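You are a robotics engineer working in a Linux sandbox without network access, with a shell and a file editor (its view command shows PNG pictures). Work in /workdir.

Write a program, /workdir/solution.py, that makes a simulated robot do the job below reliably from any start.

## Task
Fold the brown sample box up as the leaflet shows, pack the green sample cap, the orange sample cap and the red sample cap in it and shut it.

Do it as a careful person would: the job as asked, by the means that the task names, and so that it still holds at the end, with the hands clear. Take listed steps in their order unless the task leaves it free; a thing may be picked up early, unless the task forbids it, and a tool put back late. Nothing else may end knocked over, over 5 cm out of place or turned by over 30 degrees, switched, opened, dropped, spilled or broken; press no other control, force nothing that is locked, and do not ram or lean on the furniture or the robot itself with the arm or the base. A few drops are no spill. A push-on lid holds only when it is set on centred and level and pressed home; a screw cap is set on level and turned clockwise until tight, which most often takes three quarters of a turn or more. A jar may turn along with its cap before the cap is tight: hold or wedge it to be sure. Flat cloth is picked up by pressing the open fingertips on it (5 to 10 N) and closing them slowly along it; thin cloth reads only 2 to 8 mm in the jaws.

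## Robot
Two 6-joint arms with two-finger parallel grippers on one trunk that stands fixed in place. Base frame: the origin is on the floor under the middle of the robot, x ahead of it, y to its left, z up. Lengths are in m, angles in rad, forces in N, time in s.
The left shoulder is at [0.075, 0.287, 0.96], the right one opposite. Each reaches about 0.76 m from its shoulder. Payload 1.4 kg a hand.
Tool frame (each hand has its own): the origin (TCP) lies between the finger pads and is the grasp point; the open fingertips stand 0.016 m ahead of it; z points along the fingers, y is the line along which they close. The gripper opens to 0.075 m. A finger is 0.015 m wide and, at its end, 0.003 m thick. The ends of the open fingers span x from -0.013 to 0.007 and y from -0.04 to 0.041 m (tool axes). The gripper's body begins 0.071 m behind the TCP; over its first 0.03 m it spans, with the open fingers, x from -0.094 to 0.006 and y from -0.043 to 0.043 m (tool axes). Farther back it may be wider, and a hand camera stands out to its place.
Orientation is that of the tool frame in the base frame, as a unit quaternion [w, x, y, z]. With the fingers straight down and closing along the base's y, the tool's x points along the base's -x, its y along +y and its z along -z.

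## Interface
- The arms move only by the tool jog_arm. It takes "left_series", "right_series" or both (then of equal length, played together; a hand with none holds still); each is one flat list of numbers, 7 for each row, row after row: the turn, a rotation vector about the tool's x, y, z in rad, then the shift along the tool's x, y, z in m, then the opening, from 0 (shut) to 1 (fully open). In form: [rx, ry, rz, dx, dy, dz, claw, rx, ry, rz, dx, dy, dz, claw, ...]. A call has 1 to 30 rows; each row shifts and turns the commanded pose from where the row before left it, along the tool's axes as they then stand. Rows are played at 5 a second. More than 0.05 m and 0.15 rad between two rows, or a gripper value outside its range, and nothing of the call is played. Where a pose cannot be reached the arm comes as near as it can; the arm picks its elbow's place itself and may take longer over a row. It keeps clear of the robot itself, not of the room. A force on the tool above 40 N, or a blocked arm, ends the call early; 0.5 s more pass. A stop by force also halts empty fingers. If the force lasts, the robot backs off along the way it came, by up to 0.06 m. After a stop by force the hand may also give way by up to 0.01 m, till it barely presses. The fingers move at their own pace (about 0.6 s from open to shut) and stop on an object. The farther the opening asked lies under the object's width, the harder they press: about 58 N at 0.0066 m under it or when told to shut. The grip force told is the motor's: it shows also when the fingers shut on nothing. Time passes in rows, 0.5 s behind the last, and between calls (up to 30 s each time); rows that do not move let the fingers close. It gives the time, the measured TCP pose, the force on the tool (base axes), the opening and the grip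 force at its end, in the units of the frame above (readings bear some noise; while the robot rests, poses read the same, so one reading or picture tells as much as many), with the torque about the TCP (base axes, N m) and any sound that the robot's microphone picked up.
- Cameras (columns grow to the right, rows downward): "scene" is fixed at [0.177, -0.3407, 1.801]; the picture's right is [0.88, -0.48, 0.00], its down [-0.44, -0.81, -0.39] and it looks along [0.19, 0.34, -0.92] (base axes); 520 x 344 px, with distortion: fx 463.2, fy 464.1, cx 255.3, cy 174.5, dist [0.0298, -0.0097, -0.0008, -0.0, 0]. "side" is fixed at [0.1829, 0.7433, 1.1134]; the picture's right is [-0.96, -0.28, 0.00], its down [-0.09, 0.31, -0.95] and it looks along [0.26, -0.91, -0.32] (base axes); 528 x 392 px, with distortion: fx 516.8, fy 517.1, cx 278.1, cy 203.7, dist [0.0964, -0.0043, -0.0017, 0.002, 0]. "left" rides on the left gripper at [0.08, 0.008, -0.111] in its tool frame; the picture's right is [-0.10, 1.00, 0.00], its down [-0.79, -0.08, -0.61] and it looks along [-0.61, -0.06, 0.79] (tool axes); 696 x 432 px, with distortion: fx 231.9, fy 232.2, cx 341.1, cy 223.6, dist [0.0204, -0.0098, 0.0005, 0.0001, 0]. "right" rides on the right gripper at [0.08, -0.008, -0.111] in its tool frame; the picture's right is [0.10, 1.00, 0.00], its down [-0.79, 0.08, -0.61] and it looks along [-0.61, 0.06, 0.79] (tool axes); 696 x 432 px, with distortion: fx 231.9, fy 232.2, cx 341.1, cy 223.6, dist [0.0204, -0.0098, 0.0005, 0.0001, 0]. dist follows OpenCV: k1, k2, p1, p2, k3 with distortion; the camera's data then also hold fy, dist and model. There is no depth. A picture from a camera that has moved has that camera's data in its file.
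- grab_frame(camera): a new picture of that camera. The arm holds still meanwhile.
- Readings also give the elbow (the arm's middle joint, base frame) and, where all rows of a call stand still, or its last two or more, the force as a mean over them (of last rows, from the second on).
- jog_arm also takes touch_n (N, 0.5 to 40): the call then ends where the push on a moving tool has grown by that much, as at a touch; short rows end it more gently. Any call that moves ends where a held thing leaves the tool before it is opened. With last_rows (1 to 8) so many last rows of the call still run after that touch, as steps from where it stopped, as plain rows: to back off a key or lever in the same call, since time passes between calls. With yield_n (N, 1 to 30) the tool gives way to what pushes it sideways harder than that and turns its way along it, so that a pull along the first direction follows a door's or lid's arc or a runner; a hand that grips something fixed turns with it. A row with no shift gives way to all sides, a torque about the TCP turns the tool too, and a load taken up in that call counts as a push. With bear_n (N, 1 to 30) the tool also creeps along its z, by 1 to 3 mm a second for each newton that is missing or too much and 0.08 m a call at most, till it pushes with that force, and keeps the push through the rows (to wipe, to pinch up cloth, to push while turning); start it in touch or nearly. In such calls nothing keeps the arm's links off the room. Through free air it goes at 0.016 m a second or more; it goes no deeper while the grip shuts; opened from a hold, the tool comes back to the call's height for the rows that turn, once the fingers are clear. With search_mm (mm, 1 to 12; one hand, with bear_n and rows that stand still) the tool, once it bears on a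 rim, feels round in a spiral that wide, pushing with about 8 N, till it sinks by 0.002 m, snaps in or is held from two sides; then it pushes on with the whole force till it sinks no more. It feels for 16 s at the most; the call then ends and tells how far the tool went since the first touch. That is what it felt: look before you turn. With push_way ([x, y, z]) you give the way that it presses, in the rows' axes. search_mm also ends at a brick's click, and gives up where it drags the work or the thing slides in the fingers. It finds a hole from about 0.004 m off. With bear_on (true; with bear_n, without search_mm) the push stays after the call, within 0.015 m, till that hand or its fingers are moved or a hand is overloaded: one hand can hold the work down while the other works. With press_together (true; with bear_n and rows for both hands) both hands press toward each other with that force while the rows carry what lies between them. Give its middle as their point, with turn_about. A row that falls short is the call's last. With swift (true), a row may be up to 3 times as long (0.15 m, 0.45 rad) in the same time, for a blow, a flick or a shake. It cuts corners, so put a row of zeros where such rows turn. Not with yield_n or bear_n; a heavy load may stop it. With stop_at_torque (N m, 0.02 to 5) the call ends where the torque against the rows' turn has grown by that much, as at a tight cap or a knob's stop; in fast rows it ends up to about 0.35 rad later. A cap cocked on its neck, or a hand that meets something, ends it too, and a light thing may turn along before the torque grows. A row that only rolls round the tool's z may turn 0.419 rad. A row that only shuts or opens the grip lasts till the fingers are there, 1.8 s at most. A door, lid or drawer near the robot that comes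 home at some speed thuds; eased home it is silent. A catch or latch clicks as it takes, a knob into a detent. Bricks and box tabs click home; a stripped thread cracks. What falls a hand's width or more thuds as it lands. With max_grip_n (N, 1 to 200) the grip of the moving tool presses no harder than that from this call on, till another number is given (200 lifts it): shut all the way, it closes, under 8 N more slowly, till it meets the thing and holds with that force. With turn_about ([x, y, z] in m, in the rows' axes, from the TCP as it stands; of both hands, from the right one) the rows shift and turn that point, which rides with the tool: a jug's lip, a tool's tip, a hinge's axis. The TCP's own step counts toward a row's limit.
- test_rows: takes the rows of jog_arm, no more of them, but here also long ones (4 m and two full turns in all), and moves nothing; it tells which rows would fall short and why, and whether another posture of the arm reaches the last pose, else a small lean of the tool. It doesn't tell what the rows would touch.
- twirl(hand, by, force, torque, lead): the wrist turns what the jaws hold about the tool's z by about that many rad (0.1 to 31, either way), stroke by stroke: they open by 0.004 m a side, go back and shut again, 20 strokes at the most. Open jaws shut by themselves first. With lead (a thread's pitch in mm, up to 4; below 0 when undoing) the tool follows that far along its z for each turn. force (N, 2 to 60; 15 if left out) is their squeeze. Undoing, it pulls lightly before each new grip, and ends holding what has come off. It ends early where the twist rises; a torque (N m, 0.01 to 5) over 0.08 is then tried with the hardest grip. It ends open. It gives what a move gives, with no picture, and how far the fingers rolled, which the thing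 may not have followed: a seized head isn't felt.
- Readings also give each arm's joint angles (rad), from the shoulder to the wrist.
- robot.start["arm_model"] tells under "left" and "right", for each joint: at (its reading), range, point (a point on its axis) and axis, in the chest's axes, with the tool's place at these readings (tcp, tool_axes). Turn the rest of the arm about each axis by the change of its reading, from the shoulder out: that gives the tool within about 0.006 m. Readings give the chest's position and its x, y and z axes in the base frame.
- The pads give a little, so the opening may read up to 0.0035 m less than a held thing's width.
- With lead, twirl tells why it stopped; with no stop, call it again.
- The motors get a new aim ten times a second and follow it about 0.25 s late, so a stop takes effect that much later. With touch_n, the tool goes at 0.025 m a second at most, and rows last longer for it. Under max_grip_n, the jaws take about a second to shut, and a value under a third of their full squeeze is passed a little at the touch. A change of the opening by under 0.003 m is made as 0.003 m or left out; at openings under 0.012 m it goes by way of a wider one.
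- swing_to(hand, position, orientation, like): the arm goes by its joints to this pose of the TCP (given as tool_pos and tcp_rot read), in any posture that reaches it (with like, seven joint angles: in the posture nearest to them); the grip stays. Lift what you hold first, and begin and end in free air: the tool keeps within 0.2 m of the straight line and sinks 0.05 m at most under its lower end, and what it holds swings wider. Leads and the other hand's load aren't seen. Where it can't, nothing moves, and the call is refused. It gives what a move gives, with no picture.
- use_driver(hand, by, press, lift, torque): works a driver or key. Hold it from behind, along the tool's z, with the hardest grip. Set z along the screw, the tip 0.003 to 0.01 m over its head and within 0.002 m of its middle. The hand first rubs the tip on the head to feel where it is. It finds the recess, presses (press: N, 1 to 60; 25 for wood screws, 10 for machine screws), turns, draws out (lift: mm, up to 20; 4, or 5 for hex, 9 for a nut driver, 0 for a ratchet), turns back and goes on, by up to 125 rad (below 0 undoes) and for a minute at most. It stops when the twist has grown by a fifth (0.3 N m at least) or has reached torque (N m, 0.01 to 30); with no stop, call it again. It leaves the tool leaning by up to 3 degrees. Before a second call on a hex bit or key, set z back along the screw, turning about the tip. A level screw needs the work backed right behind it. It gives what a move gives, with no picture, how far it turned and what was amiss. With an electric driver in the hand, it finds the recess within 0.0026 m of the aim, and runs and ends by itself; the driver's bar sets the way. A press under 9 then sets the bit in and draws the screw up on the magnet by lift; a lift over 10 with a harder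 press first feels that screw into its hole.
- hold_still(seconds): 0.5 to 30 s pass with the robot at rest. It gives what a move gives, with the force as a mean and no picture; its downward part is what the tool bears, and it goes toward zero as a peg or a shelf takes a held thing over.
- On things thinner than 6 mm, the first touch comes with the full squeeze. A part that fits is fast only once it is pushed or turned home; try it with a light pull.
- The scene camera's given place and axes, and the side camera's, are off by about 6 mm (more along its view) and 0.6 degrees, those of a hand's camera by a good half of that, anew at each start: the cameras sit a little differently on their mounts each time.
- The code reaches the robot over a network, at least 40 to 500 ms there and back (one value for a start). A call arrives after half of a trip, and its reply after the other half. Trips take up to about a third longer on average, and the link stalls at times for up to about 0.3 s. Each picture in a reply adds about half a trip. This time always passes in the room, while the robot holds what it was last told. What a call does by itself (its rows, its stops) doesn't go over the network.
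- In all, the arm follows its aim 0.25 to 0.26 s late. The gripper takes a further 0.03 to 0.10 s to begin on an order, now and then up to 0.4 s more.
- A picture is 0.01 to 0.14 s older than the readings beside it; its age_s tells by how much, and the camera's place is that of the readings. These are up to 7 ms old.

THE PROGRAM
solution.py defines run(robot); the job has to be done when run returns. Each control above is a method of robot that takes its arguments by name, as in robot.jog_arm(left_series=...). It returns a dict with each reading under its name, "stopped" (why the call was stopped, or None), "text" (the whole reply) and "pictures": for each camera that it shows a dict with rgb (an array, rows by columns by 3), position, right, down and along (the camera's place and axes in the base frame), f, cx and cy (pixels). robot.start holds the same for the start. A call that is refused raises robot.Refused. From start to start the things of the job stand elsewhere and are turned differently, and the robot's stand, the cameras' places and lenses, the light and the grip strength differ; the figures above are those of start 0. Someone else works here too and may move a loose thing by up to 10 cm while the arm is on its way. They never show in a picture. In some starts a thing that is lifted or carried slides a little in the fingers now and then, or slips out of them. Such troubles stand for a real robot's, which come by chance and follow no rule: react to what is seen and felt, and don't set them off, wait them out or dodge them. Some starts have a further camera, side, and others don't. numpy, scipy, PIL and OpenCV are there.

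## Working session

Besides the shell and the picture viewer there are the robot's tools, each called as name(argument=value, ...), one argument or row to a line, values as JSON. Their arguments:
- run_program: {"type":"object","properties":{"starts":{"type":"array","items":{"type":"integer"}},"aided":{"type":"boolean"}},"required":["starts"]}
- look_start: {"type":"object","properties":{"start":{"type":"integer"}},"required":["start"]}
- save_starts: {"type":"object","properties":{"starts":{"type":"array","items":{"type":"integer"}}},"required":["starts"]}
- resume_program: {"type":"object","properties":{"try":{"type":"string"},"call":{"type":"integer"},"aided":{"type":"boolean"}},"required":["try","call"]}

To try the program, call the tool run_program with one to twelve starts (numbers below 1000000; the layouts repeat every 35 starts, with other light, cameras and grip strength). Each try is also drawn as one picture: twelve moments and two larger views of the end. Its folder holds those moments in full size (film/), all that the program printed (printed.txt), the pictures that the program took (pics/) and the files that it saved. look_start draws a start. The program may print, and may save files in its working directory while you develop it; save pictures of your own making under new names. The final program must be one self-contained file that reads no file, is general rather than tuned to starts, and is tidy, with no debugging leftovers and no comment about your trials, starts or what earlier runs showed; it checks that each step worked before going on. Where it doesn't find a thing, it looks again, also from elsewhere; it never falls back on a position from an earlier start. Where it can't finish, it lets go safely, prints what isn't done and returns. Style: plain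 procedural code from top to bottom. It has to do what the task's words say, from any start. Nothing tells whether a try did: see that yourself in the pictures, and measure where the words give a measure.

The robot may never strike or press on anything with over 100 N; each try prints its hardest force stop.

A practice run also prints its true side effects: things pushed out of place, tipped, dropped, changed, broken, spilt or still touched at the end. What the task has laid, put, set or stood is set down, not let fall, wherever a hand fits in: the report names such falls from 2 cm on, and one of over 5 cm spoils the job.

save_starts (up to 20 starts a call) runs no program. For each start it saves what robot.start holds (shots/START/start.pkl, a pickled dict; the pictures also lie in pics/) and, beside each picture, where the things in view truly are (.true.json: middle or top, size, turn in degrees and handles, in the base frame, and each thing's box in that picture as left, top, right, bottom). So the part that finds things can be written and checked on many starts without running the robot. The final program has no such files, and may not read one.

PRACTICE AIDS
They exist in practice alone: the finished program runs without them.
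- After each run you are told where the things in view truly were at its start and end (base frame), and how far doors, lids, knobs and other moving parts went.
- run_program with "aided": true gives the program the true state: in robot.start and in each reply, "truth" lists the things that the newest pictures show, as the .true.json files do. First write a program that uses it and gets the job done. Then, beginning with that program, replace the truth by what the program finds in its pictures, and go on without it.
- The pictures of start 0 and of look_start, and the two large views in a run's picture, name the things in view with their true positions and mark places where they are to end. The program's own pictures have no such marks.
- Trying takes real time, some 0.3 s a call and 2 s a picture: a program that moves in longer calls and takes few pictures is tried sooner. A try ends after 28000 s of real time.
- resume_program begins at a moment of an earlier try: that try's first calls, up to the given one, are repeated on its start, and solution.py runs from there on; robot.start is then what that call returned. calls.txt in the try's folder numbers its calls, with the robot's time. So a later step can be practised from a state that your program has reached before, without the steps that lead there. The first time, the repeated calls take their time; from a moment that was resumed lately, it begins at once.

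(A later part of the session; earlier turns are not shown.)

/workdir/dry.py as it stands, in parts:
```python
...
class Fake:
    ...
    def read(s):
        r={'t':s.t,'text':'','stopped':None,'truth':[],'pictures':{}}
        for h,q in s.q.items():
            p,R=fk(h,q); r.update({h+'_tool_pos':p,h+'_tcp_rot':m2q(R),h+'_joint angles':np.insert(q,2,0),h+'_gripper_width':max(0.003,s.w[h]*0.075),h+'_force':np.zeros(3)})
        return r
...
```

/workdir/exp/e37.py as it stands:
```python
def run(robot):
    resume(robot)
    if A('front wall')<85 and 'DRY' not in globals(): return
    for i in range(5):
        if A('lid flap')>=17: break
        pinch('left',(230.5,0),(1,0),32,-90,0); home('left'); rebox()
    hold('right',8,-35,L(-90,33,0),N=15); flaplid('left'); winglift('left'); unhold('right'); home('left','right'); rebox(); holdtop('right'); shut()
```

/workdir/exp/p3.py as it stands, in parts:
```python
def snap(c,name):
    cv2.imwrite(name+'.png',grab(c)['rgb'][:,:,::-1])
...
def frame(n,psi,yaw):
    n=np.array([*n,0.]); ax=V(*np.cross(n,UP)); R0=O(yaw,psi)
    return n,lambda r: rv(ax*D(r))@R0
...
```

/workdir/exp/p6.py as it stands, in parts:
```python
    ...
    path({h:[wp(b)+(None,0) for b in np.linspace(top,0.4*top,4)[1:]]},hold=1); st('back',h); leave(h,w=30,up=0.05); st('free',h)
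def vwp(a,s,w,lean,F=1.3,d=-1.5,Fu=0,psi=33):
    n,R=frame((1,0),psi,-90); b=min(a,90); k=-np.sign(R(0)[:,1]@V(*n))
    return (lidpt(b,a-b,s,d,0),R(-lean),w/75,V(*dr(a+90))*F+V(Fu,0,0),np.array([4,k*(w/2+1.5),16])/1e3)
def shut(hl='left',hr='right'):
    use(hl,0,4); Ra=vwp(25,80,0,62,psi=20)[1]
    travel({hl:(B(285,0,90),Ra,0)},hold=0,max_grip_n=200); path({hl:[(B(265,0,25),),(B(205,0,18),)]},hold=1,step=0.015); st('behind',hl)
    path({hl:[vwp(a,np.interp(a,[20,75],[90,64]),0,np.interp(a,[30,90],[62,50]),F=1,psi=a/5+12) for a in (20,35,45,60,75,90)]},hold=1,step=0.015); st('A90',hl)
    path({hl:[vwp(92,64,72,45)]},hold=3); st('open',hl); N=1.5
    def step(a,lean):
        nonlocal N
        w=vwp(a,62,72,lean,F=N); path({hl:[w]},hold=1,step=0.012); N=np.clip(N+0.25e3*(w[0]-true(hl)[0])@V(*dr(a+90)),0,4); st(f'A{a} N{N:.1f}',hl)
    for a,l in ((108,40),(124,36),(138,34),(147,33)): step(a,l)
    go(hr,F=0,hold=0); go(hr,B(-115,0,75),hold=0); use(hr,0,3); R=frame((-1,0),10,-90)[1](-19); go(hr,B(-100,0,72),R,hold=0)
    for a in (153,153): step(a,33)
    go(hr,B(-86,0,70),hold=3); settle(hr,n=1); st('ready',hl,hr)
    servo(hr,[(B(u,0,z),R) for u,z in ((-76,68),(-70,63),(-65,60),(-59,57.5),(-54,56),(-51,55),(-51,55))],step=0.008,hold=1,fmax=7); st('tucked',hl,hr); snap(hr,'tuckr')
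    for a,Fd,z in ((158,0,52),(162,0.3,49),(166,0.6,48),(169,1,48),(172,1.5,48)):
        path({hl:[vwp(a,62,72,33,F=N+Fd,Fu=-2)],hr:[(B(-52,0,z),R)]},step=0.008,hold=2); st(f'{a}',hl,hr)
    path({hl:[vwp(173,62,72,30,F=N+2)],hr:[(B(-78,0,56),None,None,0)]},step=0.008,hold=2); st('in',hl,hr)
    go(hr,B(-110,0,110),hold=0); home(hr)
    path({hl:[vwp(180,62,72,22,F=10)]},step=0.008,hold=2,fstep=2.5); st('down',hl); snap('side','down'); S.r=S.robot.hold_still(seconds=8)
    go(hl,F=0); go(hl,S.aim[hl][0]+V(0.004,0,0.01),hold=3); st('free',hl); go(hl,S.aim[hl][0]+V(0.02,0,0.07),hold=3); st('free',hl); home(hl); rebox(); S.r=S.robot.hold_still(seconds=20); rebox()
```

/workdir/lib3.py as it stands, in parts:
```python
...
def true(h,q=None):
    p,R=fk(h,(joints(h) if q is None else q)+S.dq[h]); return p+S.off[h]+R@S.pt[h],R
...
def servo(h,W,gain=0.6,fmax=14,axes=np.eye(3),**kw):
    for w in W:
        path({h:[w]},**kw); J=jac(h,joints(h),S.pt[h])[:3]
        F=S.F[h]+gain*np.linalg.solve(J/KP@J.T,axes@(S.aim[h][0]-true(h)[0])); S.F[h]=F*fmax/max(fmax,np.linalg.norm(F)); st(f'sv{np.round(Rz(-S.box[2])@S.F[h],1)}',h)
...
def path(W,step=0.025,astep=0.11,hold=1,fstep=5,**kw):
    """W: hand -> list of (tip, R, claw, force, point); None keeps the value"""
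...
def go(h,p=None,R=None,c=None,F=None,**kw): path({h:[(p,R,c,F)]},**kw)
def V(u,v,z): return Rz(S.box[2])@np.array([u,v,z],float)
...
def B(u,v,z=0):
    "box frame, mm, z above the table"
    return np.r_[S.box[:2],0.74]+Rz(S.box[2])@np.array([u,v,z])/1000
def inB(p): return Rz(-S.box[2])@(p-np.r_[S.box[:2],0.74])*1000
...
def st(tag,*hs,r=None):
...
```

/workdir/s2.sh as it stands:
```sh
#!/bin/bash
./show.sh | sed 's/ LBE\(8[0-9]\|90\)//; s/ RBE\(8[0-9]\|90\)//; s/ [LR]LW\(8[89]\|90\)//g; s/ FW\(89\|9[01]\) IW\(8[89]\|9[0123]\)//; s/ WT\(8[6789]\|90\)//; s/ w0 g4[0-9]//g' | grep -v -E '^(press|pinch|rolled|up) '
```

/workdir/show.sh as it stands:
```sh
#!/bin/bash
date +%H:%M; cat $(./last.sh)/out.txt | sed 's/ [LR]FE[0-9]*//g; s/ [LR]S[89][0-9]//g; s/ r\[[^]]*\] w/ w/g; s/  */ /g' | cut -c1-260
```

resume_program(
  try="050_start0",
  call=418,
  aided=true,
)

```text
start 0: the program ran to its end; ended at 1074 s after 83 calls; force stops 0; side effects: none; picture: runs/054_start0/film.png
truly, at the start (base frame, m): brown sample box middle [0.378, 0.014, 0.741], turned -88.0 degrees; sample cap middle [0.31, 0.229, 0.753], turned -104.0 degrees; brown sample box inside top [0.38, 0.014, 0.743], turned -88.0 degrees; sample cap middle [0.351, -0.22, 0.753], turned 77.0 degrees; sample cap middle [0.515, -0.219, 0.753], turned 14.0 degrees; brown sample box left front ear middle [0.285, 0.133, 0.741], turned to 0.0 degrees (shut 90.0, open 0.0); brown sample box wall top middle [0.267, 0.01, 0.741], turned to -0.0 degrees (shut 90.0, open 0.0); brown sample box inner wall middle [0.244, 0.009, 0.741], turned to 0.0 degrees (shut 90.0, open 0.0); brown sample box front wall middle [0.291, 0.011, 0.741], turned to -0.0 degrees (shut 90.0,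 open 0.0); brown sample box left side middle [0.374, 0.136, 0.741], turned to 0.0 degrees (shut 90.0, open 0.0); brown sample box right front ear middle [0.294, -0.111, 0.741], turned to 0.0 degrees (shut 90.0, open 0.0); brown sample box left back ear middle [0.46, 0.139, 0.741], turned to 0.0 degrees (shut 90.0, open 0.0); brown sample box back wall middle [0.465, 0.017, 0.741], turned to -0.0 degrees (shut 90.0, open 0.0); brown sample box right side middle [0.383, -0.108, 0.741], turned to 0.0 degrees (shut 90.0, open 0.0); brown sample box right back ear middle [0.469, -0.104, 0.741], turned to 0.0 degrees (shut 90.0, open 0.0); brown sample box left lid wing middle [0.546, 0.133, 0.741], turned to 0.0 degrees (shut 90.0, open 0.0)
truly, at the end (base frame, m): brown sample box middle [0.39, -0.035, 0.741], turned 6.0 degrees; sample cap middle [0.248, 0.419, 0.753], turned -133.0 degrees; brown sample box inside top [0.39, -0.034, 0.743], turned 6.0 degrees; sample cap middle [0.226, -0.33, 0.753], turned 57.0 degrees; sample cap middle [0.308, -0.353, 0.753], turned 5.0 degrees; brown sample box left front ear middle [0.321, -0.106, 0.762], turned to 89.5 degrees (shut 90.0, open 0.0); brown sample box wall top middle [0.397, -0.098, 0.783], turned to 87.6 degrees (shut 90.0, open 0.0); brown sample box front wall middle [0.397, -0.102, 0.762], turned to 89.3 degrees (shut 90.0, open 0.0); brown sample box inner wall middle [0.396, -0.095, 0.763], turned to 91.4 degrees (shut 90.0, open 0.0); brown sample box right front ear middle [0.473, -0.09, 0.762], turned to 89.5 degrees (shut 90.0, open 0.0); brown sample box left side middle [0.289, -0.046, 0.762], turned to 88.9 degrees (shut 90.0, open 0.0); brown sample box lid middle [0.382, 0.041, 0.834], turned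 to 51.4 degrees (shut 90.0, open 0.0); brown sample box lid flap middle [0.385, 0.013, 0.902], turned to 43.3 degrees (shut 90.0, open 0.0); brown sample box left lid wing middle [0.287, 0.016, 0.833], turned to 89.3 degrees (shut 90.0, open 0.0); brown sample box back wall middle [0.382, 0.044, 0.758], turned to 52.4 degrees (shut 90.0, open 0.0); leaflet middle [0.534, 0.602, 0.873], turned -82.0 degrees
truly, parts that move: brown sample box left front ear turns from 90 (shut) to 0 (open) degrees: 0 at the start, 0 to 91 on the way, 89.5 at the end; brown sample box wall top turns from 90 (shut) to 0 (open) degrees: -0 at the start, -0 to 87.6 on the way, 87.6 at the end; brown sample box inner wall turns from 90 (shut) to 0 (open) degrees: 0 at the start, 0 to 91.5 on the way, 91.4 at the end; brown sample box front wall turns from 90 (shut) to 0 (open) degrees: -0 at the start, -0 to 90.7 on the way, 89.3 at the end; brown sample box left side turns from 90 (shut) to 0 (open) degrees: 0 at the start, 0 to 89 on the way, 88.9 at the end; brown sample box right front ear turns from 90 (shut) to 0 (open) degrees: 0 at the start, 0 to 91 on the way, 89.5 at the end; brown sample box left back ear turns from 90 (shut) to 0 (open) degrees: 0 at the start, 0 to 90.1 on the way, 86.1 at the end; brown sample box back wall turns from 90 (shut) to 0 (open) degrees: -0 at the start, -0 to 90.7 on the way, 52.4 at the end
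```

```bash
cd /workdir && ./s2.sh | tail -22
```

```text
A153 N2.7 t1003 l[12. -0.1 71.9] e[-0.1 -0.1 -0.1] w72 g1 F[-2. 3. 4.] BW91 lid64 LF56 box[ 1. -0.] -0.5
A153 N2.7 t1005 l[12. -0.1 71.9] e[-0.1 -0.1 -0.1] w72 g0 F[-2. 3. 4.] BW91 lid64 LF56 box[ 1. -0.] -0.5
ready t1008 l[11.9 0.4 71.1] e[-0.1 0.4 -0.9] w72 g0 F[-2. 3. 3.] r[-85. -2.6 69.9] e[ 1. -2.6 -0.1] F[-4. -3. 0.] BW91 lid64 LF56 box[ 1. -0.] -0.5
sv[ 0.1 -0.1 -0.4] t1009 r[-76.1 0.3 69.2] e[-0.1 0.3 1.2] F[-2. -2. 0.] BW91 lid64 LF56 box[ 1. -0.] -0.5
sv[ 0.2 -0.1 -0.2] t1011 r[-71.2 1.1 62. ] e[-1.2 1.1 -1. ] F[-4. -2. 1.] BW91 lid64 LF56 box[ 1. -0.] -0.5
sv[ 0.7 -0.2 -0.3] t1012 r[-69.1 0.5 59.1] e[-4.1 0.5 -0.9] F[-5. -6. 1.] BW91 lid64 LF62 box[ 1. -0.] -0.5
sv[ 1.5 -0.2 -0.4] t1013 r[-65.8 0.9 55.6] e[-6.8 0.9 -1.9] F[-5. -5. 2.] BW91 lid64 LF70 box[ 1. -0.] -0.5
sv[ 2.5 -0.1 -0.3] t1015 r[-63. 0.9 53. ] e[-9. 0.9 -3. ] F[-4. -5. 0.] BW90 lid64 LF76 box[ 1. -0.] -0.5
sv[ 3.4 -0.1 0.1] t1016 r[-60.1 1. 51. ] e[-9.1 1. -4. ] F[-3. -7. -1.] BW90 lid64 LF82 box[ 1. -0.] -0.5
sv[4.2 0. 0.5] t1017 r[-59.1 0.9 51.1] e[-8.1 0.9 -3.9] F[-2. -7. 0.] BW90 lid64 LF84 box[ 1. -0.] -0.5
tucked t1017 l[12. -0.2 70.9] e[ 0. -0.2 -1.1] w72 g0 F[-4. 5. 5.] r[-59.1 0.9 51.1] e[-8.1 0.9 -3.9] F[-2. -7. 0.] BW90 lid64 LF84 box[ 1. -0.] -0.5
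158 t1019 l[ 8.8 -2.8 72.9] e[-0.9 -2.8 5.8] w72 g0 F[-3. 7. 7.] r[-57.5 -1.2 51.1] e[-5.5 -1.2 -0.9] F[ 0. -5. 0.] BW91 lid63 LF90 box[-2. -3.] -0.5
162 t1021 l[ 6.7 -3.6 72.2] e[-1.4 -3.6 9.2] w72 g0 F[-3. 6. 7.] r[-56.7 -2.7 48.8] e[-4.7 -2.7 -0.2] F[ 2. -4. 1.] BW91 lid64 LF95 box[-3. -5.] -0.9
166 t1022 l[ 4.1 -5.3 70.6] e[-2.7 -5.3 11.6] w72 g0 F[-4. 7. 9.] r[-56.6 -3.7 45.8] e[-4.6 -3.7 -2.2] F[ 2. -4. -1.] BW91 lid65 LF101 box[-5. -7.] -1.8
169 t1024 l[ 0.6 -7.4 71. ] e[-5.4 -7.4 15.2] w72 g0 F[-5. 7. 10.] r[-56.1 -5. 45.5] e[-4.1 -5. -2.5] F[ 2. -4. -1.] BW91 lid64 LF107 box[-9. -8.] -2.7
172 t1026 l[-2.3 -8.4 70.4] e[-7.7 -8.4 17.8] w72 g1 F[-5. 7. 11.] r[-56.3 -4.6 44.3] e[-4.3 -4.6 -3.7] F[ 2. -4. -2.] BW91 lid65 LF113 box[-12. -9.] -3.5
in t1028 l[-3.1 -8. 65.1] e[-8.3 -8. 13.6] w73 g1 F[-0. 2. 4.] r[-85.5 -2.5 49.9] e[-7.5 -2.5 -6.1] F[ 5. 1. -3.] BW90 lid71 LF61 box[-13. -9.] -3.5
down t1033 l[ 6.2 1.2 45.7] e[1.6 1.2 1.7] w73 g1 F[-4. 6. 14.] BW91 lid86 LF27 box[-4. -2.] -3.5
free t1046 l[ 4.2 -4.4 58.6] e[-4.4 -4.4 4.6] w72 g0 F[ 2. -1. -1.] BW90 lid78 LF43 box[-7. -3.] -3.9
free t1048 l[ 30.5 3.1 121.6] e[ 1.9 3.1 -2.4] w72 g0 F[-1. -0. -3.] BW54 IW91 lid52 LF43 box[-40. -2.] -3.2
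box [ 0.39 -0.035] 96.1 BW52 lid51 LF43
box [ 0.39 -0.035] 96.1 BW52 lid51 LF43
```

```bash
cd /workdir && python - <<'E'
s=open('exp/p6.py').read()
i=s.index("    servo(hr,[(B(u,0,z),R) for u,z in ((-76,68)")
j=s.index("    go(hr,B(-110,0,110)")
s=s[:i]+'''    go(hr,B(-76,0,69),hold=1)
    for u,z,Fu in ((-70,66,1.5),(-65,63,3),(-59,60,4),(-54,58,4.5),(-52,57,5)):
        go(hr,B(u,0,z),F=V(Fu,0,0.5),step=0.008,hold=2); st(f'{u}',hl,hr)
    snap(hr,'tuckr')
    for Fd,z in ((5,53),(8,50),(11,48),(14,47),(17,47),(20,47),(24,47)):
        path({hl:[(None,None,None,V(-1.5-0.08*Fd,0,-Fd))],hr:[(B(-52,0,z),R)]},step=0.008,hold=2); st(f'F{Fd}',hl,hr)
        if inB(true(hl)[0])[2]<54: break
    snap(hr,'tuckr2')
    path({hl:[vwp(176,62,72,30,F=8)],hr:[(B(-78,0,56),None,None,0)]},step=0.008,hold=2); st('in',hl,hr)
'''+s[j:]
open('exp/p6.py','w').write(s)
E
./mk.sh lib3.py exp/p3.py exp/p4.py exp/p5.py exp/p6.py exp/e37.py; python dry.py 0.382 0.004 98.2 | tail -2
```

```text
hold       t77 arms 149 plate 75 table 2 joint 22  <<<
dry ok 168
```

resume_program(
  try="050_start0",
  call=418,
  aided=true,
)

```text
start 0: the program crashed; ended at 1024 s after 67 calls; force stops 0; side effects: sample pack lid is still touched; sample pack flap is still touched; picture: runs/055_start0/film.png
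truly, at the start (base frame, m): brown sample box middle [0.378, 0.014, 0.741], turned -88.0 degrees; sample cap middle [0.31, 0.229, 0.753], turned -104.0 degrees; brown sample box inside top [0.38, 0.014, 0.743], turned -88.0 degrees; sample cap middle [0.351, -0.22, 0.753], turned 77.0 degrees; sample cap middle [0.515, -0.219, 0.753], turned 14.0 degrees; brown sample box left front ear middle [0.285, 0.133, 0.741], turned to 0.0 degrees (shut 90.0, open 0.0); brown sample box wall top middle [0.267, 0.01, 0.741], turned to -0.0 degrees (shut 90.0, open 0.0); brown sample box inner wall middle [0.244, 0.009, 0.741], turned to 0.0 degrees (shut 90.0, open 0.0); brown sample box front wall middle [0.291, 0.011, 0.741], turned to -0.0 degrees (shut 90.0, open 0.0); brown sample box left side middle [0.374, 0.136, 0.741], turned to 0.0 degrees (shut 90.0, open 0.0); brown sample box right front ear middle [0.294, -0.111, 0.741], turned to 0.0 degrees (shut 90.0, open 0.0); brown sample box left back ear middle [0.46, 0.139, 0.741], turned to 0.0 degrees (shut 90.0, open 0.0); brown sample box back wall middle [0.465, 0.017, 0.741], turned to -0.0 degrees (shut 90.0, open 0.0); brown sample box right side middle [0.383, -0.108, 0.741], turned to 0.0 degrees (shut 90.0, open 0.0); brown sample box right back ear middle [0.469, -0.104, 0.741], turned to 0.0 degrees (shut 90.0, open 0.0); brown sample box left lid wing middle [0.546, 0.133, 0.741], turned to 0.0 degrees (shut 90.0, open 0.0)
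truly, at the end (base frame, m): brown sample box middle [0.382, 0.004, 0.741], turned 8.0 degrees; sample cap middle [0.248, 0.419, 0.753], turned -133.0 degrees; brown sample box inside top [0.382, 0.006, 0.743], turned 8.0 degrees; sample cap middle [0.226, -0.33, 0.753], turned 57.0 degrees; sample cap middle [0.308, -0.353, 0.753], turned 5.0 degrees; brown sample box lid flap middle [0.389, -0.042, 0.809], turned to 102.2 degrees (shut 90.0, open 0.0); brown sample box wall top middle [0.392, -0.059, 0.783], turned to 87.5 degrees (shut 90.0, open 0.0); brown sample box inner wall middle [0.391, -0.055, 0.763], turned to 91.4 degrees (shut 90.0, open 0.0); brown sample box front wall middle [0.392, -0.062, 0.762], turned to 89.3 degrees (shut 90.0, open 0.0); brown sample box back wall middle [0.372, 0.072, 0.762], turned to 84.3 degrees (shut 90.0, open 0.0); brown sample box lid middle [0.38, 0.017, 0.804], turned to 75.3 degrees (shut 90.0, open 0.0); brown sample box left back ear middle [0.295, 0.056, 0.762], turned to 89.0 degrees (shut 90.0, open 0.0); brown sample box left front ear middle [0.316, -0.07, 0.762], turned to 89.5 degrees (shut 90.0, open 0.0); brown sample box right front ear middle [0.467, -0.047, 0.762], turned to 89.5 degrees (shut 90.0, open 0.0); brown sample box right back ear middle [0.451, 0.079, 0.762], turned to 89.0 degrees (shut 90.0, open 0.0); brown sample box left lid wing middle [0.285, -0.005, 0.79], turned to 89.3 degrees (shut 90.0, open 0.0)
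truly, parts that move: brown sample box left front ear turns from 90 (shut) to 0 (open) degrees: 0 at the start, 0 to 91 on the way, 89.5 at the end; brown sample box wall top turns from 90 (shut) to 0 (open) degrees: -0 at the start, -0 to 87.6 on the way, 87.5 at the end; brown sample box inner wall turns from 90 (shut) to 0 (open) degrees: 0 at the start, 0 to 91.5 on the way, 91.4 at the end; brown sample box front wall turns from 90 (shut) to 0 (open) degrees: -0 at the start, -0 to 90.7 on the way, 89.3 at the end; brown sample box left side turns from 90 (shut) to 0 (open) degrees: 0 at the start, 0 to 89 on the way, 89 at the end; brown sample box right front ear turns from 90 (shut) to 0 (open) degrees: 0 at the start, 0 to 91 on the way, 89.5 at the end; brown sample box left back ear turns from 90 (shut) to 0 (open) degrees: 0 at the start, 0 to 90.1 on the way, 89 at the end; brown sample box back wall turns from 90 (shut) to 0 (open) degrees: -0 at the start, -0 to 90.7 on the way, 84.3 at the end
Traceback (most recent call last):
  File "solution.py", line 417, in run
    hold('right',8,-35,L(-90,33,0),N=15); flaplid('left'); winglift('left'); unhold('right'); home('left','right'); rebox(); holdtop('right'); shut()
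                                                                                                                                               ~~~~^^
  File "solution.py", line 404, in shut
    path({hl:[(None,None,None,V(-1.5-0.08*Fd,0,-Fd))],hr:[(B(-52,0,z),R)]},step=0.008,hold=2); st(f'F{Fd}',hl,hr)
    ~~~~^^^^^^^^^^^^^^^^^^^^^^^^^^^^^^^^^^^^^^^^^^^^^^^^^^^^^^^^^^^^^^^^^^^^^^^^^^^^^^^^^^^^^
  File "solution.py", line 125, in path
    play(rows,**kw)
    ~~~~^^^^^^^^^^^
  File "solution.py", line 85, in play
    if any('out of reach' in e for e in extra): raise RuntimeError('unreachable')
                                                ^^^^^^^^^^^^^^^^^^^^^^^^^^^^^^^^^
RuntimeError: unreachable
```

```bash
cd /workdir && ./s2.sh | tail -22
```

```text
box [0.381 0.0047] 98.7 BW21 lid-2 LF57
hold t979 r[-63.4 1.3 42.3] e[-0.9 1.3 -1.7] F[ 1. -3. 17.] BW21 LF57 box[-0. -0.] 0.1
behind t985 l[204.8 -0.6 18. ] e[-0.2 -0.6 -0. ] F[0. 2. 2.] lid-2 LF57 box[ 0. -0.] -0.2
A90 t989 l[ 69.5 0. 103.9] e[ 1.4 0. -2.6] F[-0. 1. -3.] BW84 lid8 LF57 box[ 0. -0.] -0.1
open t991 l[ 62.3 -1.2 107.1] e[-3.6 -1.2 0.6] w72 g0 F[-0. 0. 3.] BW90 lid7 LF57 box[ 0. -0.] -0.1
A108 N1.6 t993 l[ 49.1 -1. 102.2] e[ 0.2 -1. 0.3] w72 g0 F[-2. 3. -2.] BW91 lid17 LF57 box[ 0. -0.] -0.1
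A124 N1.9 t994 l[35.1 -1. 94.4] e[ 1.9 -1. -0.3] w72 g0 F[-3. 4. 3.] BW91 lid32 LF57 box[ 0. -0.] -0.1
A138 N2.0 t996 l[22.4 -0.5 84.4] e[ 0.9 -0.5 -0.7] w72 g0 F[-3. 4. 3.] BW91 lid48 LF57 box[ 0. -0.] -0.1
A147 N2.1 t997 l[16.4 -1.1 77.4] e[ 1. -1.1 -0.1] w72 g0 F[-2. 3. 4.] BW91 lid57 LF57 box[ 0. -0.] -0.1
A153 N1.8 t1003 l[12.5 -0.3 70.7] e[ 0.5 -0.3 -1.3] w72 g1 F[-2. 3. 4.] BW91 lid64 LF57 box[ 0. -0.] -0.5
A153 N1.7 t1004 l[12.2 -1.2 71.2] e[ 0.1 -1.2 -0.7] w72 g0 F[-3. 4. 4.] BW91 lid64 LF57 box[ 0. -1.] -0.1
ready t1008 l[12. -0.6 70.4] e[ 0. -0.6 -1.6] w72 g0 F[-2. 3. 4.] r[-85.7 -1.4 71.6] e[ 0.3 -1.4 1.6] F[0. 0. 2.] BW91 lid64 LF57 box[-1. -1.] -0.1
-70 t1011 l[11.8 -0.9 70.7] e[-0.2 -0.9 -1.3] w72 g0 F[-2. 3. 4.] r[-70.3 0.1 66.8] e[-0.3 0.1 0.8] F[-3. -4. 1.] BW91 lid64 LF61 box[-1. -1.] -0.1
-65 t1012 l[11.2 -1.5 71.3] e[-0.8 -1.5 -0.6] w72 g0 F[-3. 4. 5.] r[-66.7 0.5 62.5] e[-1.7 0.5 -0.5] F[-3. -6. 0.] BW91 lid64 LF71 box[-1. -1.] -0.1
-59 t1014 l[11.2 -1.5 71.3] e[-0.8 -1.5 -0.6] w72 g0 F[-3. 4. 5.] r[-60.2 0.2 58.4] e[-1.2 0.2 -1.6] F[-3. -7. -0.] BW91 lid64 LF84 box[-1. -1.] -0.1
-54 t1015 l[11.4 -1.6 71.3] e[-0.7 -1.6 -0.7] w72 g0 F[-3. 5. 6.] r[-55.2 -0.1 56.3] e[-1.2 -0.1 -1.7] F[-2. -7. -1.] BW91 lid64 LF94 box[-1. -1.] -0.1
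-52 t1017 l[11.4 -1.6 71.3] e[-0.7 -1.6 -0.7] w72 g0 F[-3. 5. 6.] r[-52.5 0.1 55.3] e[-0.5 0.1 -1.7] F[-3. -7. -1.] BW91 lid64 LF100 box[-1. -1.] -0.5
F5 t1019 l[11.8 -1.2 70.5] e[-0.3 -1.2 -1.5] w72 g0 F[-2. 4. 6.] r[-50.2 0.3 54. ] e[1.8 0.3 1. ] F[ 1. -5. 0.] BW90 lid64 LF104 box[-1. -2.] -0.1
F8 t1020 l[12.3 -1.1 69.3] e[ 0.2 -1.1 -2.7] w72 g0 F[-1. 3. 8.] r[-49.7 0.6 51.4] e[2.3 0.6 1.4] F[ 1. -4. 1.] BW89 lid67 LF104 box[-1. -2.] -0.1
F11 t1022 l[14.7 0.1 65.4] e[ 2.7 0.1 -6.6] w72 g1 F[-1. 3. 9.] r[-47.8 0.5 47.2] e[ 4.2 0.5 -0.8] F[ 2. -4. -0.] BW86 lid72 LF104 box[-1. -2.] -0.5
F14 t1023 l[16.7 1.1 62.5] e[ 4.7 1.1 -9.4] w72 g2 F[-0. 3. 12.] r[-47.9 1. 43.9] e[ 4.1 1. -3.1] F[ 2. -3. -2.] BW84 lid75 LF102 box[-1. -1.] -0.5
 !! 1024.2 ["left hand out of reach, approached as far as the arm can: row 1 (row 1: the arm would meet the robot's body; short by 0.017 m and 0.052 rad)"]
```

```bash
cd /workdir && python - <<'E'
s=open('exp/p6.py').read()
s=s.replace("def vwp(a,s,w,lean,F=1.3,d=-1.5,Fu=0,psi=33)","def vwp(a,s,w,lean,F=1.3,d=-1.5,Fu=0,psi=15)").replace("psi=a/5+12","psi=15")
s=s.replace("((5,53),(8,50),(11,48),(14,47),(17,47),(20,47),(24,47))","((5,53),(9,50),(13,48),(16,47),(19,47),(22,47),(25,47),(28,47))").replace("V(-1.5-0.08*Fd,0,-Fd))],hr:[(B(-52,0,z),R)]","V(-0.33*Fd,0,-0.94*Fd))],hr:[(B(-55,0,z),R,0,V(4.5,0,0))]")
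open('exp/p6.py','w').write(s)
E
./mk.sh lib3.py exp/p3.py exp/p4.py exp/p5.py exp/p6.py exp/e37.py; python dry.py 0.382 0.004 98.2 -v| tail -28
```

```text
sv[-0.  0. -0.] t49 arms 128 plate 72 table 2 joint 42  <<<
sv[-0.  0. -0.] t51 arms 100 plate 78 table 2 joint 41  <<<
back       t59 arms 111 plate 68 table 2 joint 30  <<<
free       t61 arms 162 plate 68 table 2 joint 30  <<<
hold       t77 arms 149 plate 75 table 2 joint 22  <<<
behind     t84 arms 288 plate 36 table 19 joint 24
A90        t88 arms 156 plate 52 table 27 joint 26
open       t91 arms 143 plate 84 table 56 joint 37
A108 N0.9  t92 arms 134 plate 85 table 56 joint 40
A124 N0.7  t94 arms 120 plate 88 table 56 joint 44
A138 N0.5  t96 arms 109 plate 88 table 56 joint 47
A147 N0.3  t98 arms 104 plate 86 table 56 joint 49
A153 N0.1  t105 arms 87 plate 86 table 57 joint 49
A153 N0.0  t106 arms 107 plate 86 table 98 joint 49
ready      t108 arms 93 plate 86 table 98 joint 54
-70        t112 arms 73 plate 86 table 98 joint 55
-65        t114 arms 60 plate 86 table 98 joint 57
-59        t115 arms 49 plate 86 table 98 joint 58
-54        t117 arms 42 plate 86 table 98 joint 59
-52        t119 arms 37 plate 86 table 98 joint 59
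F5         t121 arms 45 plate 83 table 91 joint 48
F9         t123 arms 53 plate 77 table 85 joint 48
in         t125 arms 66 plate 69 table 62 joint 48
down       t131 arms 118 plate 61 table 62 joint 22
free       t143 arms 297 plate 68 table 68 joint 56
free       t145 arms 298 plate 95 table 119 joint 57
end        t168 arms 326 plate 130 table 170 joint 24
dry ok 168
```

resume_program(
  try="050_start0",
  call=418,
  aided=true,
)

```text
start 0: the program ran to its end; ended at 1079 s after 86 calls; force stops 0; side effects: none; picture: runs/056_start0/film.png
truly, at the start (base frame, m): brown sample box middle [0.378, 0.014, 0.741], turned -88.0 degrees; sample cap middle [0.31, 0.229, 0.753], turned -104.0 degrees; brown sample box inside top [0.38, 0.014, 0.743], turned -88.0 degrees; sample cap middle [0.351, -0.22, 0.753], turned 77.0 degrees; sample cap middle [0.515, -0.219, 0.753], turned 14.0 degrees; brown sample box left front ear middle [0.285, 0.133, 0.741], turned to 0.0 degrees (shut 90.0, open 0.0); brown sample box wall top middle [0.267, 0.01, 0.741], turned to -0.0 degrees (shut 90.0, open 0.0); brown sample box inner wall middle [0.244, 0.009, 0.741], turned to 0.0 degrees (shut 90.0, open 0.0); brown sample box front wall middle [0.291, 0.011, 0.741], turned to -0.0 degrees (shut 90.0, open 0.0); brown sample box left side middle [0.374, 0.136, 0.741], turned to 0.0 degrees (shut 90.0, open 0.0); brown sample box right front ear middle [0.294, -0.111, 0.741], turned to 0.0 degrees (shut 90.0, open 0.0); brown sample box left back ear middle [0.46, 0.139, 0.741], turned to 0.0 degrees (shut 90.0, open 0.0); brown sample box back wall middle [0.465, 0.017, 0.741], turned to -0.0 degrees (shut 90.0, open 0.0); brown sample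 box right side middle [0.383, -0.108, 0.741], turned to 0.0 degrees (shut 90.0, open 0.0); brown sample box right back ear middle [0.469, -0.104, 0.741], turned to 0.0 degrees (shut 90.0, open 0.0); brown sample box left lid wing middle [0.546, 0.133, 0.741], turned to 0.0 degrees (shut 90.0, open 0.0)
truly, at the end (base frame, m): brown sample box middle [0.386, -0.051, 0.741], turned 6.0 degrees; sample cap middle [0.248, 0.419, 0.753], turned -133.0 degrees; brown sample box inside top [0.385, -0.049, 0.743], turned 6.0 degrees; sample cap middle [0.226, -0.33, 0.753], turned 57.0 degrees; sample cap middle [0.308, -0.353, 0.753], turned 5.0 degrees; brown sample box left front ear middle [0.316, -0.121, 0.762], turned to 89.5 degrees (shut 90.0, open 0.0); brown sample box wall top middle [0.392, -0.114, 0.783], turned to 87.5 degrees (shut 90.0, open 0.0); brown sample box front wall middle [0.392, -0.117, 0.762], turned to 89.3 degrees (shut 90.0, open 0.0); brown sample box inner wall middle [0.391, -0.11, 0.763], turned to 91.5 degrees (shut 90.0, open 0.0); brown sample box right front ear middle [0.468, -0.106, 0.762], turned to 89.5 degrees (shut 90.0, open 0.0); brown sample box left side middle [0.284, -0.061, 0.762], turned to 88.9 degrees (shut 90.0, open 0.0); brown sample box lid flap middle [0.381, -0.001, 0.902], turned to 45.8 degrees (shut 90.0, open 0.0); brown sample box left lid wing middle [0.283, 0.002, 0.833], turned to 89.1 degrees (shut 90.0, open 0.0); brown sample box lid middle [0.378, 0.027, 0.834], turned to 50.8 degrees (shut 90.0, open 0.0); leaflet middle [0.534, 0.602, 0.873], turned -82.0 degrees; brown sample box right side middle [0.487, -0.041, 0.762], turned to 88.9 degrees (shut 90.0, open 0.0)
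truly, parts that move: brown sample box left front ear turns from 90 (shut) to 0 (open) degrees: 0 at the start, 0 to 91 on the way, 89.5 at the end; brown sample box wall top turns from 90 (shut) to 0 (open) degrees: -0 at the start, -0 to 87.6 on the way, 87.5 at the end; brown sample box inner wall turns from 90 (shut) to 0 (open) degrees: 0 at the start, 0 to 91.5 on the way, 91.5 at the end; brown sample box front wall turns from 90 (shut) to 0 (open) degrees: -0 at the start, -0 to 90.6 on the way, 89.3 at the end; brown sample box left side turns from 90 (shut) to 0 (open) degrees: 0 at the start, 0 to 88.9 on the way, 88.9 at the end; brown sample box right front ear turns from 90 (shut) to 0 (open) degrees: 0 at the start, 0 to 91 on the way, 89.5 at the end; brown sample box left back ear turns from 90 (shut) to 0 (open) degrees: 0 at the start, 0 to 90.1 on the way, 85.9 at the end; brown sample box back wall turns from 90 (shut) to 0 (open) degrees: -0 at the start, -0 to 90.7 on the way, 52.1 at the end
```

```bash
cd /workdir && ./s2.sh | tail -22
```

```text
A153 N3.5 t1004 l[13.2 -1. 71.2] e[ 1.1 -1. -0.8] w72 g0 F[-3. 4. 3.] BW91 lid61 LF56 box[-1. -0.] -0.0
A153 N3.5 t1005 l[12.8 -2. 71.6] e[ 0.8 -2. -0.4] w72 g0 F[-4. 3. 3.] BW91 lid61 LF56 box[-2. -0.] -0.4
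ready t1008 l[12.4 -1.2 71.2] e[ 0.4 -1.2 -0.8] w72 g0 F[-3. 3. 3.] r[-86.8 -1. 69.8] e[-0.8 -1. -0.2] F[-5. -3. 1.] BW91 lid61 LF56 box[-2. -0.] -0.4
-70 t1011 l[11.9 -1.8 71.8] e[-0.1 -1.8 -0.2] w72 g0 F[-3. 3. 3.] r[-69.6 -2. 68. ] e[ 0.4 -2. 2. ] F[-4. -4. 0.] BW91 lid61 LF59 box[-2. -0.] -0.4
-65 t1012 l[12.1 -2.1 71.6] e[ 0.1 -2.1 -0.4] w72 g0 F[-3. 4. 4.] r[-66. -1.5 63.7] e[-1. -1.5 0.7] F[-3. -6. 0.] BW91 lid61 LF68 box[-2. -0.] -0.4
-59 t1014 l[12.1 -2.1 71.6] e[ 0.1 -2.1 -0.4] w72 g0 F[-4. 5. 5.] r[-60.2 -1.4 59.2] e[-1.2 -1.4 -0.8] F[-3. -7. -1.] BW91 lid61 LF82 box[-2. -0.] -0.4
-54 t1015 l[11.9 -1.8 71.8] e[-0.1 -1.8 -0.2] w72 g0 F[-4. 6. 6.] r[-55.3 -0.9 55.7] e[-1.3 -0.9 -2.3] F[-3. -8. -1.] BW91 lid61 LF92 box[-2. -1.] 0.0
-52 t1017 l[11.9 -1.8 71.8] e[-0.1 -1.8 -0.2] w72 g0 F[-3. 5. 6.] r[-52.1 -0.9 54.8] e[-0.1 -0.9 -2.2] F[-4. -8. -2.] BW91 lid61 LF98 box[-2. -1.] 0.0
F5 t1019 l[12.4 -1.8 71.3] e[ 0.3 -1.8 -0.7] w72 g0 F[-3. 4. 5.] r[-53.1 -1.3 53.9] e[ 1.9 -1.3 0.9] F[ 0. -3. 1.] BW90 lid61 LF98 box[-2. -1.] -0.0
F9 t1020 l[13.4 -1.6 69.1] e[ 1.4 -1.6 -2.9] w72 g1 F[-1. 3. 7.] r[-53.1 -1.4 51.2] e[ 1.9 -1.4 1.2] F[ 1. -2. 1.] BW89 lid64 LF98 box[-2. -1.] -0.0
F13 t1022 l[13.4 -0.9 67.2] e[ 1.4 -0.9 -4.7] w72 g2 F[-0. 3. 10.] r[-53.2 -1. 47. ] e[ 1.8 -1. -1. ] F[ 1. -3. -0.] BW88 lid67 LF97 box[-2. -1.] -0.0
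F16 t1024 l[14.4 -1.1 64.7] e[ 2.4 -1.1 -7.2] w72 g2 F[-0. 4. 12.] r[-53.2 -0.9 43.2] e[ 1.8 -0.9 -3.8] F[ 1. -3. -1.] BW86 lid71 LF95 box[-2. -1.] 0.0
F19 t1025 l[15. -0.5 63.7] e[ 2.9 -0.5 -8.3] w72 g2 F[-1. 4. 14.] r[-53.4 -0.6 42. ] e[ 1.6 -0.6 -5. ] F[ 2. -3. -2.] BW86 lid72 LF94 box[-2. -0.] -0.4
F22 t1027 l[15.2 1.2 62. ] e[ 3.2 1.2 -10. ] w72 g3 F[-1. 5. 16.] r[-54.9 0. 39.9] e[ 0.1 0. -7.1] F[ 2. -3. -0.] BW85 lid74 LF92 box[-2. -0.] -0.4
F25 t1028 l[15.6 1.5 61. ] e[ 3.6 1.5 -11. ] w72 g2 F[ 0. 5. 18.] r[-54.7 -0.5 40. ] e[ 0.3 -0.5 -7. ] F[ 1. -3. 0.] BW85 lid74 LF92 box[-2. -0.] -0.4
F28 t1030 l[16.1 2.2 60.5] e[ 4.1 2.2 -11.5] w72 g3 F[-0. 6. 21.] r[-54.7 -0.5 40. ] e[ 0.3 -0.5 -7. ] F[ 1. -3. 0.] BW85 lid74 LF92 box[-2. -0.] -0.4
in t1032 l[-2.3 -1.5 56.4] e[-7.2 -1.5 8.1] w72 g2 F[-3. 2. 11.] r[-88.6 4.4 45.5] e[-10.6 4.4 -10.5] F[ 5. 2. -3.] BW85 lid80 LF65 box[-20. 0.] -3.0
down t1038 l[ 0.4 -0.9 46.7] e[-4.2 -0.9 2.7] w72 g2 F[-2. 1. 10.] BW89 IW92 lid86 LF37 box[-12. 0.] -3.4
free t1050 l[ 4.5 -4.9 61. ] e[-4.1 -4.9 7. ] w72 g0 F[ 3. -2. -1.] BW87 IW92 lid76 LF46 box[-12. 0.] -3.4
free t1053 l[ 28.1 2.5 124.1] e[-0.5 2.5 0.1] w72 g0 F[-1. -0. -2.] BW52 IW92 lid51 LF46 box[-56. 4.] -3.3
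box [ 0.3859 -0.0509] 95.6 lid51 LF46
box [ 0.3859 -0.0509] 95.6 lid51 LF46
```

```bash
cd /workdir && python - <<'E'
s=open('exp/p6.py').read()
s=s.replace("Fu=0,psi=15)","Fu=0,psi=2)").replace("F=1,psi=15","F=1,psi=15-a/7")
s=s.replace("R=frame((-1,0),10,-90)[1](-19)","R=frame((-1,0),32,-90)[1](-3)")
s=s.replace("((-70,66,1.5),(-65,63,3),(-59,60,4),(-54,58,4.5),(-52,57,5))","((-72,66,1.5),(-67,63,3),(-61,60,4),(-56,58,4.5),(-54,57,5))").replace("go(hr,B(-76,0,69),hold=1)","go(hr,B(-78,0,69),hold=1)").replace("B(-86,0,70)","B(-88,0,70)")
s=s.replace("V(-0.33*Fd,0,-0.94*Fd))],hr:[(B(-55,0,z),R,0,V(4.5,0,0))]","V(-0.4*Fd,0,-0.92*Fd))],hr:[(B(-54,0,z),R,0,V(5,0,0))]")
open('exp/p6.py','w').write(s)
E
./mk.sh lib3.py exp/p3.py exp/p4.py exp/p5.py exp/p6.py exp/e37.py; python dry.py 0.382 0.004 98.2 -v| tail -20
```

```text
A108 N0.9  t92 arms 134 plate 110 table 56 joint 51
A124 N0.7  t94 arms 120 plate 110 table 56 joint 56
A138 N0.4  t96 arms 109 plate 110 table 56 joint 60
A147 N0.3  t98 arms 103 plate 110 table 56 joint 62
A153 N0.1  t106 arms 87 plate 91 table 57 joint 53
A153 N0.0  t107 arms 101 plate 91 table 97 joint 62
ready      t109 arms 89 plate 89 table 95 joint 56
-72        t113 arms 68 plate 87 table 93 joint 57
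-67        t114 arms 54 plate 89 table 92 joint 58
-61        t116 arms 42 plate 88 table 90 joint 59
-56        t118 arms 33 plate 87 table 89 joint 60
-54        t120 arms 28 plate 87 table 89 joint 60
F5         t122 arms 32 plate 86 table 84 joint 58
F9         t123 arms 37 plate 84 table 81 joint 58
in         t126 arms 49 plate 85 table 62 joint 54
down       t132 arms 110 plate 90 table 62 joint 22
free       t144 arms 304 plate 101 table 70 joint 62
free       t146 arms 304 plate 126 table 125 joint 49
end        t169 arms 334 plate 158 table 179 joint 24
dry ok 169
```

resume_program(
  try="050_start0",
  call=418,
  aided=true,
)

```text
start 0: the program ran to its end; ended at 1076 s after 84 calls; force stops 0; side effects: none; picture: runs/057_start0/film.png
truly, at the start (base frame, m): brown sample box middle [0.378, 0.014, 0.741], turned -88.0 degrees; sample cap middle [0.31, 0.229, 0.753], turned -104.0 degrees; brown sample box inside top [0.38, 0.014, 0.743], turned -88.0 degrees; sample cap middle [0.351, -0.22, 0.753], turned 77.0 degrees; sample cap middle [0.515, -0.219, 0.753], turned 14.0 degrees; brown sample box left front ear middle [0.285, 0.133, 0.741], turned to 0.0 degrees (shut 90.0, open 0.0); brown sample box wall top middle [0.267, 0.01, 0.741], turned to -0.0 degrees (shut 90.0, open 0.0); brown sample box inner wall middle [0.244, 0.009, 0.741], turned to 0.0 degrees (shut 90.0, open 0.0); brown sample box front wall middle [0.291, 0.011, 0.741], turned to -0.0 degrees (shut 90.0, open 0.0); brown sample box left side middle [0.374, 0.136, 0.741], turned to 0.0 degrees (shut 90.0, open 0.0); brown sample box right front ear middle [0.294, -0.111, 0.741], turned to 0.0 degrees (shut 90.0, open 0.0); brown sample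 box left back ear middle [0.46, 0.139, 0.741], turned to 0.0 degrees (shut 90.0, open 0.0); brown sample box back wall middle [0.465, 0.017, 0.741], turned to -0.0 degrees (shut 90.0, open 0.0); brown sample box right side middle [0.383, -0.108, 0.741], turned to 0.0 degrees (shut 90.0, open 0.0); brown sample box right back ear middle [0.469, -0.104, 0.741], turned to 0.0 degrees (shut 90.0, open 0.0); brown sample box left lid wing middle [0.546, 0.133, 0.741], turned to 0.0 degrees (shut 90.0, open 0.0)
truly, at the end (base frame, m): brown sample box middle [0.378, 0.008, 0.741], turned 8.0 degrees; sample cap middle [0.248, 0.419, 0.753], turned -133.0 degrees; brown sample box inside top [0.378, 0.01, 0.743], turned 8.0 degrees; sample cap middle [0.226, -0.33, 0.753], turned 57.0 degrees; sample cap middle [0.308, -0.353, 0.753], turned 5.0 degrees; brown sample box left front ear middle [0.311, -0.065, 0.762], turned to 89.5 degrees (shut 90.0, open 0.0); brown sample box wall top middle [0.387, -0.055, 0.783], turned to 87.4 degrees (shut 90.0, open 0.0); brown sample box front wall middle [0.387, -0.058, 0.762], turned to 89.3 degrees (shut 90.0, open 0.0); brown sample box inner wall middle [0.386, -0.051, 0.763], turned to 91.7 degrees (shut 90.0, open 0.0); brown sample box lid flap middle [0.385, -0.046, 0.76], turned to 83.4 degrees (shut 90.0, open 0.0); brown sample box back wall middle [0.369, 0.075, 0.762], turned to 87.1 degrees (shut 90.0, open 0.0); brown sample box left back ear middle [0.292, 0.061, 0.762], turned to 89.3 degrees (shut 90.0, open 0.0); brown sample box right back ear middle [0.447, 0.082, 0.762], turned to 89.3 degrees (shut 90.0, open 0.0); brown sample box right front ear middle [0.462, -0.044, 0.762], turned to 89.5 degrees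 (shut 90.0, open 0.0); leaflet middle [0.534, 0.602, 0.873], turned -82.0 degrees; brown sample box left side middle [0.277, -0.005, 0.762], turned to 89.7 degrees (shut 90.0, open 0.0)
truly, parts that move: brown sample box left front ear turns from 90 (shut) to 0 (open) degrees: 0 at the start, 0 to 91 on the way, 89.5 at the end; brown sample box wall top turns from 90 (shut) to 0 (open) degrees: -0 at the start, -0 to 87.5 on the way, 87.4 at the end; brown sample box inner wall turns from 90 (shut) to 0 (open) degrees: 0 at the start, 0 to 91.7 on the way, 91.7 at the end; brown sample box front wall turns from 90 (shut) to 0 (open) degrees: -0 at the start, -0 to 90.7 on the way, 89.3 at the end; brown sample box left side turns from 90 (shut) to 0 (open) degrees: 0 at the start, 0 to 89.7 on the way, 89.7 at the end; brown sample box right front ear turns from 90 (shut) to 0 (open) degrees: 0 at the start, 0 to 91 on the way, 89.5 at the end; brown sample box left back ear turns from 90 (shut) to 0 (open) degrees: 0 at the start, 0 to 90.1 on the way, 89.3 at the end; brown sample box back wall turns from 90 (shut) to 0 (open) degrees: -0 at the start, -0 to 90.7 on the way, 87.1 at the end
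```

```bash
cd /workdir && ./s2.sh | tail -22
```

```text
A147 N3.7 t997 l[16.3 -2. 79.6] e[ 0.9 -2. 2.1] w72 g0 F[-4. 3. 4.] BW91 lid53 LF56 box[ 1. -0.] -0.1
A153 N3.7 t1004 l[11.7 -1.5 72.3] e[-0.3 -1.5 0.3] w72 g1 F[-4. 2. 3.] BW91 lid61 LF56 box[0. 0.] 0.0
A153 N3.7 t1005 l[11.4 -1.2 72.3] e[-0.6 -1.2 0.3] w72 g0 F[-4. 3. 3.] BW91 lid61 LF56 box[0. 0.] 0.0
ready t1007 l[11.5 -1.4 72.2] e[-0.6 -1.4 0.2] w72 g0 F[-3. 3. 3.] r[-87.8 -0.2 70. ] e[ 0.2 -0.2 -0. ] F[-3. -3. 0.] BW91 lid61 LF56 box[0. 0.] 0.0
-72 t1010 l[11.1 -1.9 72.3] e[-0.9 -1.9 0.3] w72 g0 F[-3. 2. 3.] r[-72.6 -1.2 67.7] e[-0.6 -1.2 1.7] F[-3. -5. 0.] BW91 lid61 LF62 box[-0. -0.] -0.4
-67 t1012 l[11.3 -2.1 72.1] e[-0.7 -2.1 0.1] w72 g0 F[-3. 4. 5.] r[-68.2 -0.6 63.1] e[-1.2 -0.6 0.1] F[-2. -7. 0.] BW91 lid61 LF72 box[-0. -0.] -0.4
-61 t1013 l[11.1 -1.9 72.3] e[-0.9 -1.9 0.3] w72 g0 F[-3. 4. 6.] r[-63.7 -0.4 59.3] e[-2.7 -0.4 -0.7] F[-1. -7. -1.] BW91 lid61 LF82 box[-0. -0.] -0.4
-56 t1014 l[11. -1.8 72.4] e[-1. -1.8 0.4] w72 g0 F[-3. 4. 6.] r[-57.2 -0.6 56.9] e[-1.2 -0.6 -1.1] F[-1. -8. -1.] BW91 lid61 LF94 box[-0. -0.] -0.4
-54 t1016 l[11.5 -1.8 72.3] e[-0.5 -1.8 0.3] w72 g0 F[-3. 5. 6.] r[-54.5 -0.2 56.5] e[-0.5 -0.2 -0.5] F[-2. -8. -1.] BW91 lid61 LF98 box[-0. -0.] -0.4
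F5 t1018 l[12.4 -2.5 71.4] e[ 0.3 -2.5 -0.6] w72 g0 F[-3. 4. 6.] r[-54.4 0.1 53.4] e[-0.4 0.1 0.4] F[ 0. -7. 2.] BW89 lid64 LF97 box[ 1. -0.] -0.5
F9 t1020 l[13.8 -1.9 69. ] e[ 1.7 -1.9 -3. ] w72 g0 F[-2. 5. 7.] r[-54.5 0.5 50.4] e[-0.5 0.5 0.4] F[ 2. -6. 1.] BW87 lid67 LF95 box[ 1. -0.] -0.5
F13 t1021 l[15.1 -1.7 65.4] e[ 3.1 -1.7 -6.6] w72 g0 F[-2. 5. 10.] r[-53.8 1. 47. ] e[ 0.2 1. -1. ] F[ 2. -5. -0.] BW84 lid73 LF94 box[ 2. -1.] -0.5
F16 t1023 l[14.3 -1.9 62.4] e[ 2.2 -1.9 -9.6] w73 g1 F[-1. 5. 10.] r[-53.3 1.4 45.3] e[ 0.7 1.4 -1.7] F[ 2. -5. 1.] BW84 lid76 LF93 box[ 2. -1.] -1.3
F19 t1024 l[14.2 -1.1 61.5] e[ 2.1 -1.1 -10.5] w73 g1 F[-2. 6. 13.] r[-52.3 1.3 45.5] e[ 1.7 1.3 -1.5] F[ 1. -6. -0.] BW84 lid76 LF93 box[ 2. -1.] -1.3
F22 t1026 l[14.2 -1.5 61. ] e[ 2.2 -1.5 -11. ] w73 g1 F[-2. 7. 17.] r[-52.5 1.6 44.7] e[ 1.5 1.6 -2.3] F[ 1. -7. 1.] BW84 lid76 LF93 box[ 2. -1.] -1.3
F25 t1027 l[15.8 2.6 39.3] e[ 3.8 2.6 -32.6] w73 g2 F[-1. 5. 14.] r[-32.6 1.6 47.9] e[21.4 1.6 0.9] F[-0. -5. 1.] BW88 lid95 LF84 box[8. 3.] -1.3
in t1030 l[14.5 2.1 39.5] e[ 9.7 2.1 -8.8] w72 g1 F[-5. 4. 9.] r[-69.6 -4.9 59.6] e[ 8.4 -4.9 3.6] F[ 3. 3. -1.] BW88 lid95 LF85 box[7. 4.] -1.3
down t1035 l[13.8 1.8 39.3] e[ 9.2 1.8 -4.7] w73 g1 F[-4. 4. 10.] BW90 lid94 LF86 box[7. 3.] -1.8
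free t1048 l[ 8.4 -3.7 54.2] e[-0.2 -3.7 0.2] w72 g0 F[ 3. -2. -2.] BW87 lid96 LF83 box[4. 3.] -1.3
free t1050 l[ 28.1 -1.7 124.3] e[-0.5 -1.7 0.3] w72 g0 F[-0. -0. -2.] BW87 IW92 lid96 LF83 box[4. 3.] -1.4
box [0.3781 0.0081] 97.6 BW87 LF83
box [0.3781 0.0081] 97.6 BW87 LF83
```

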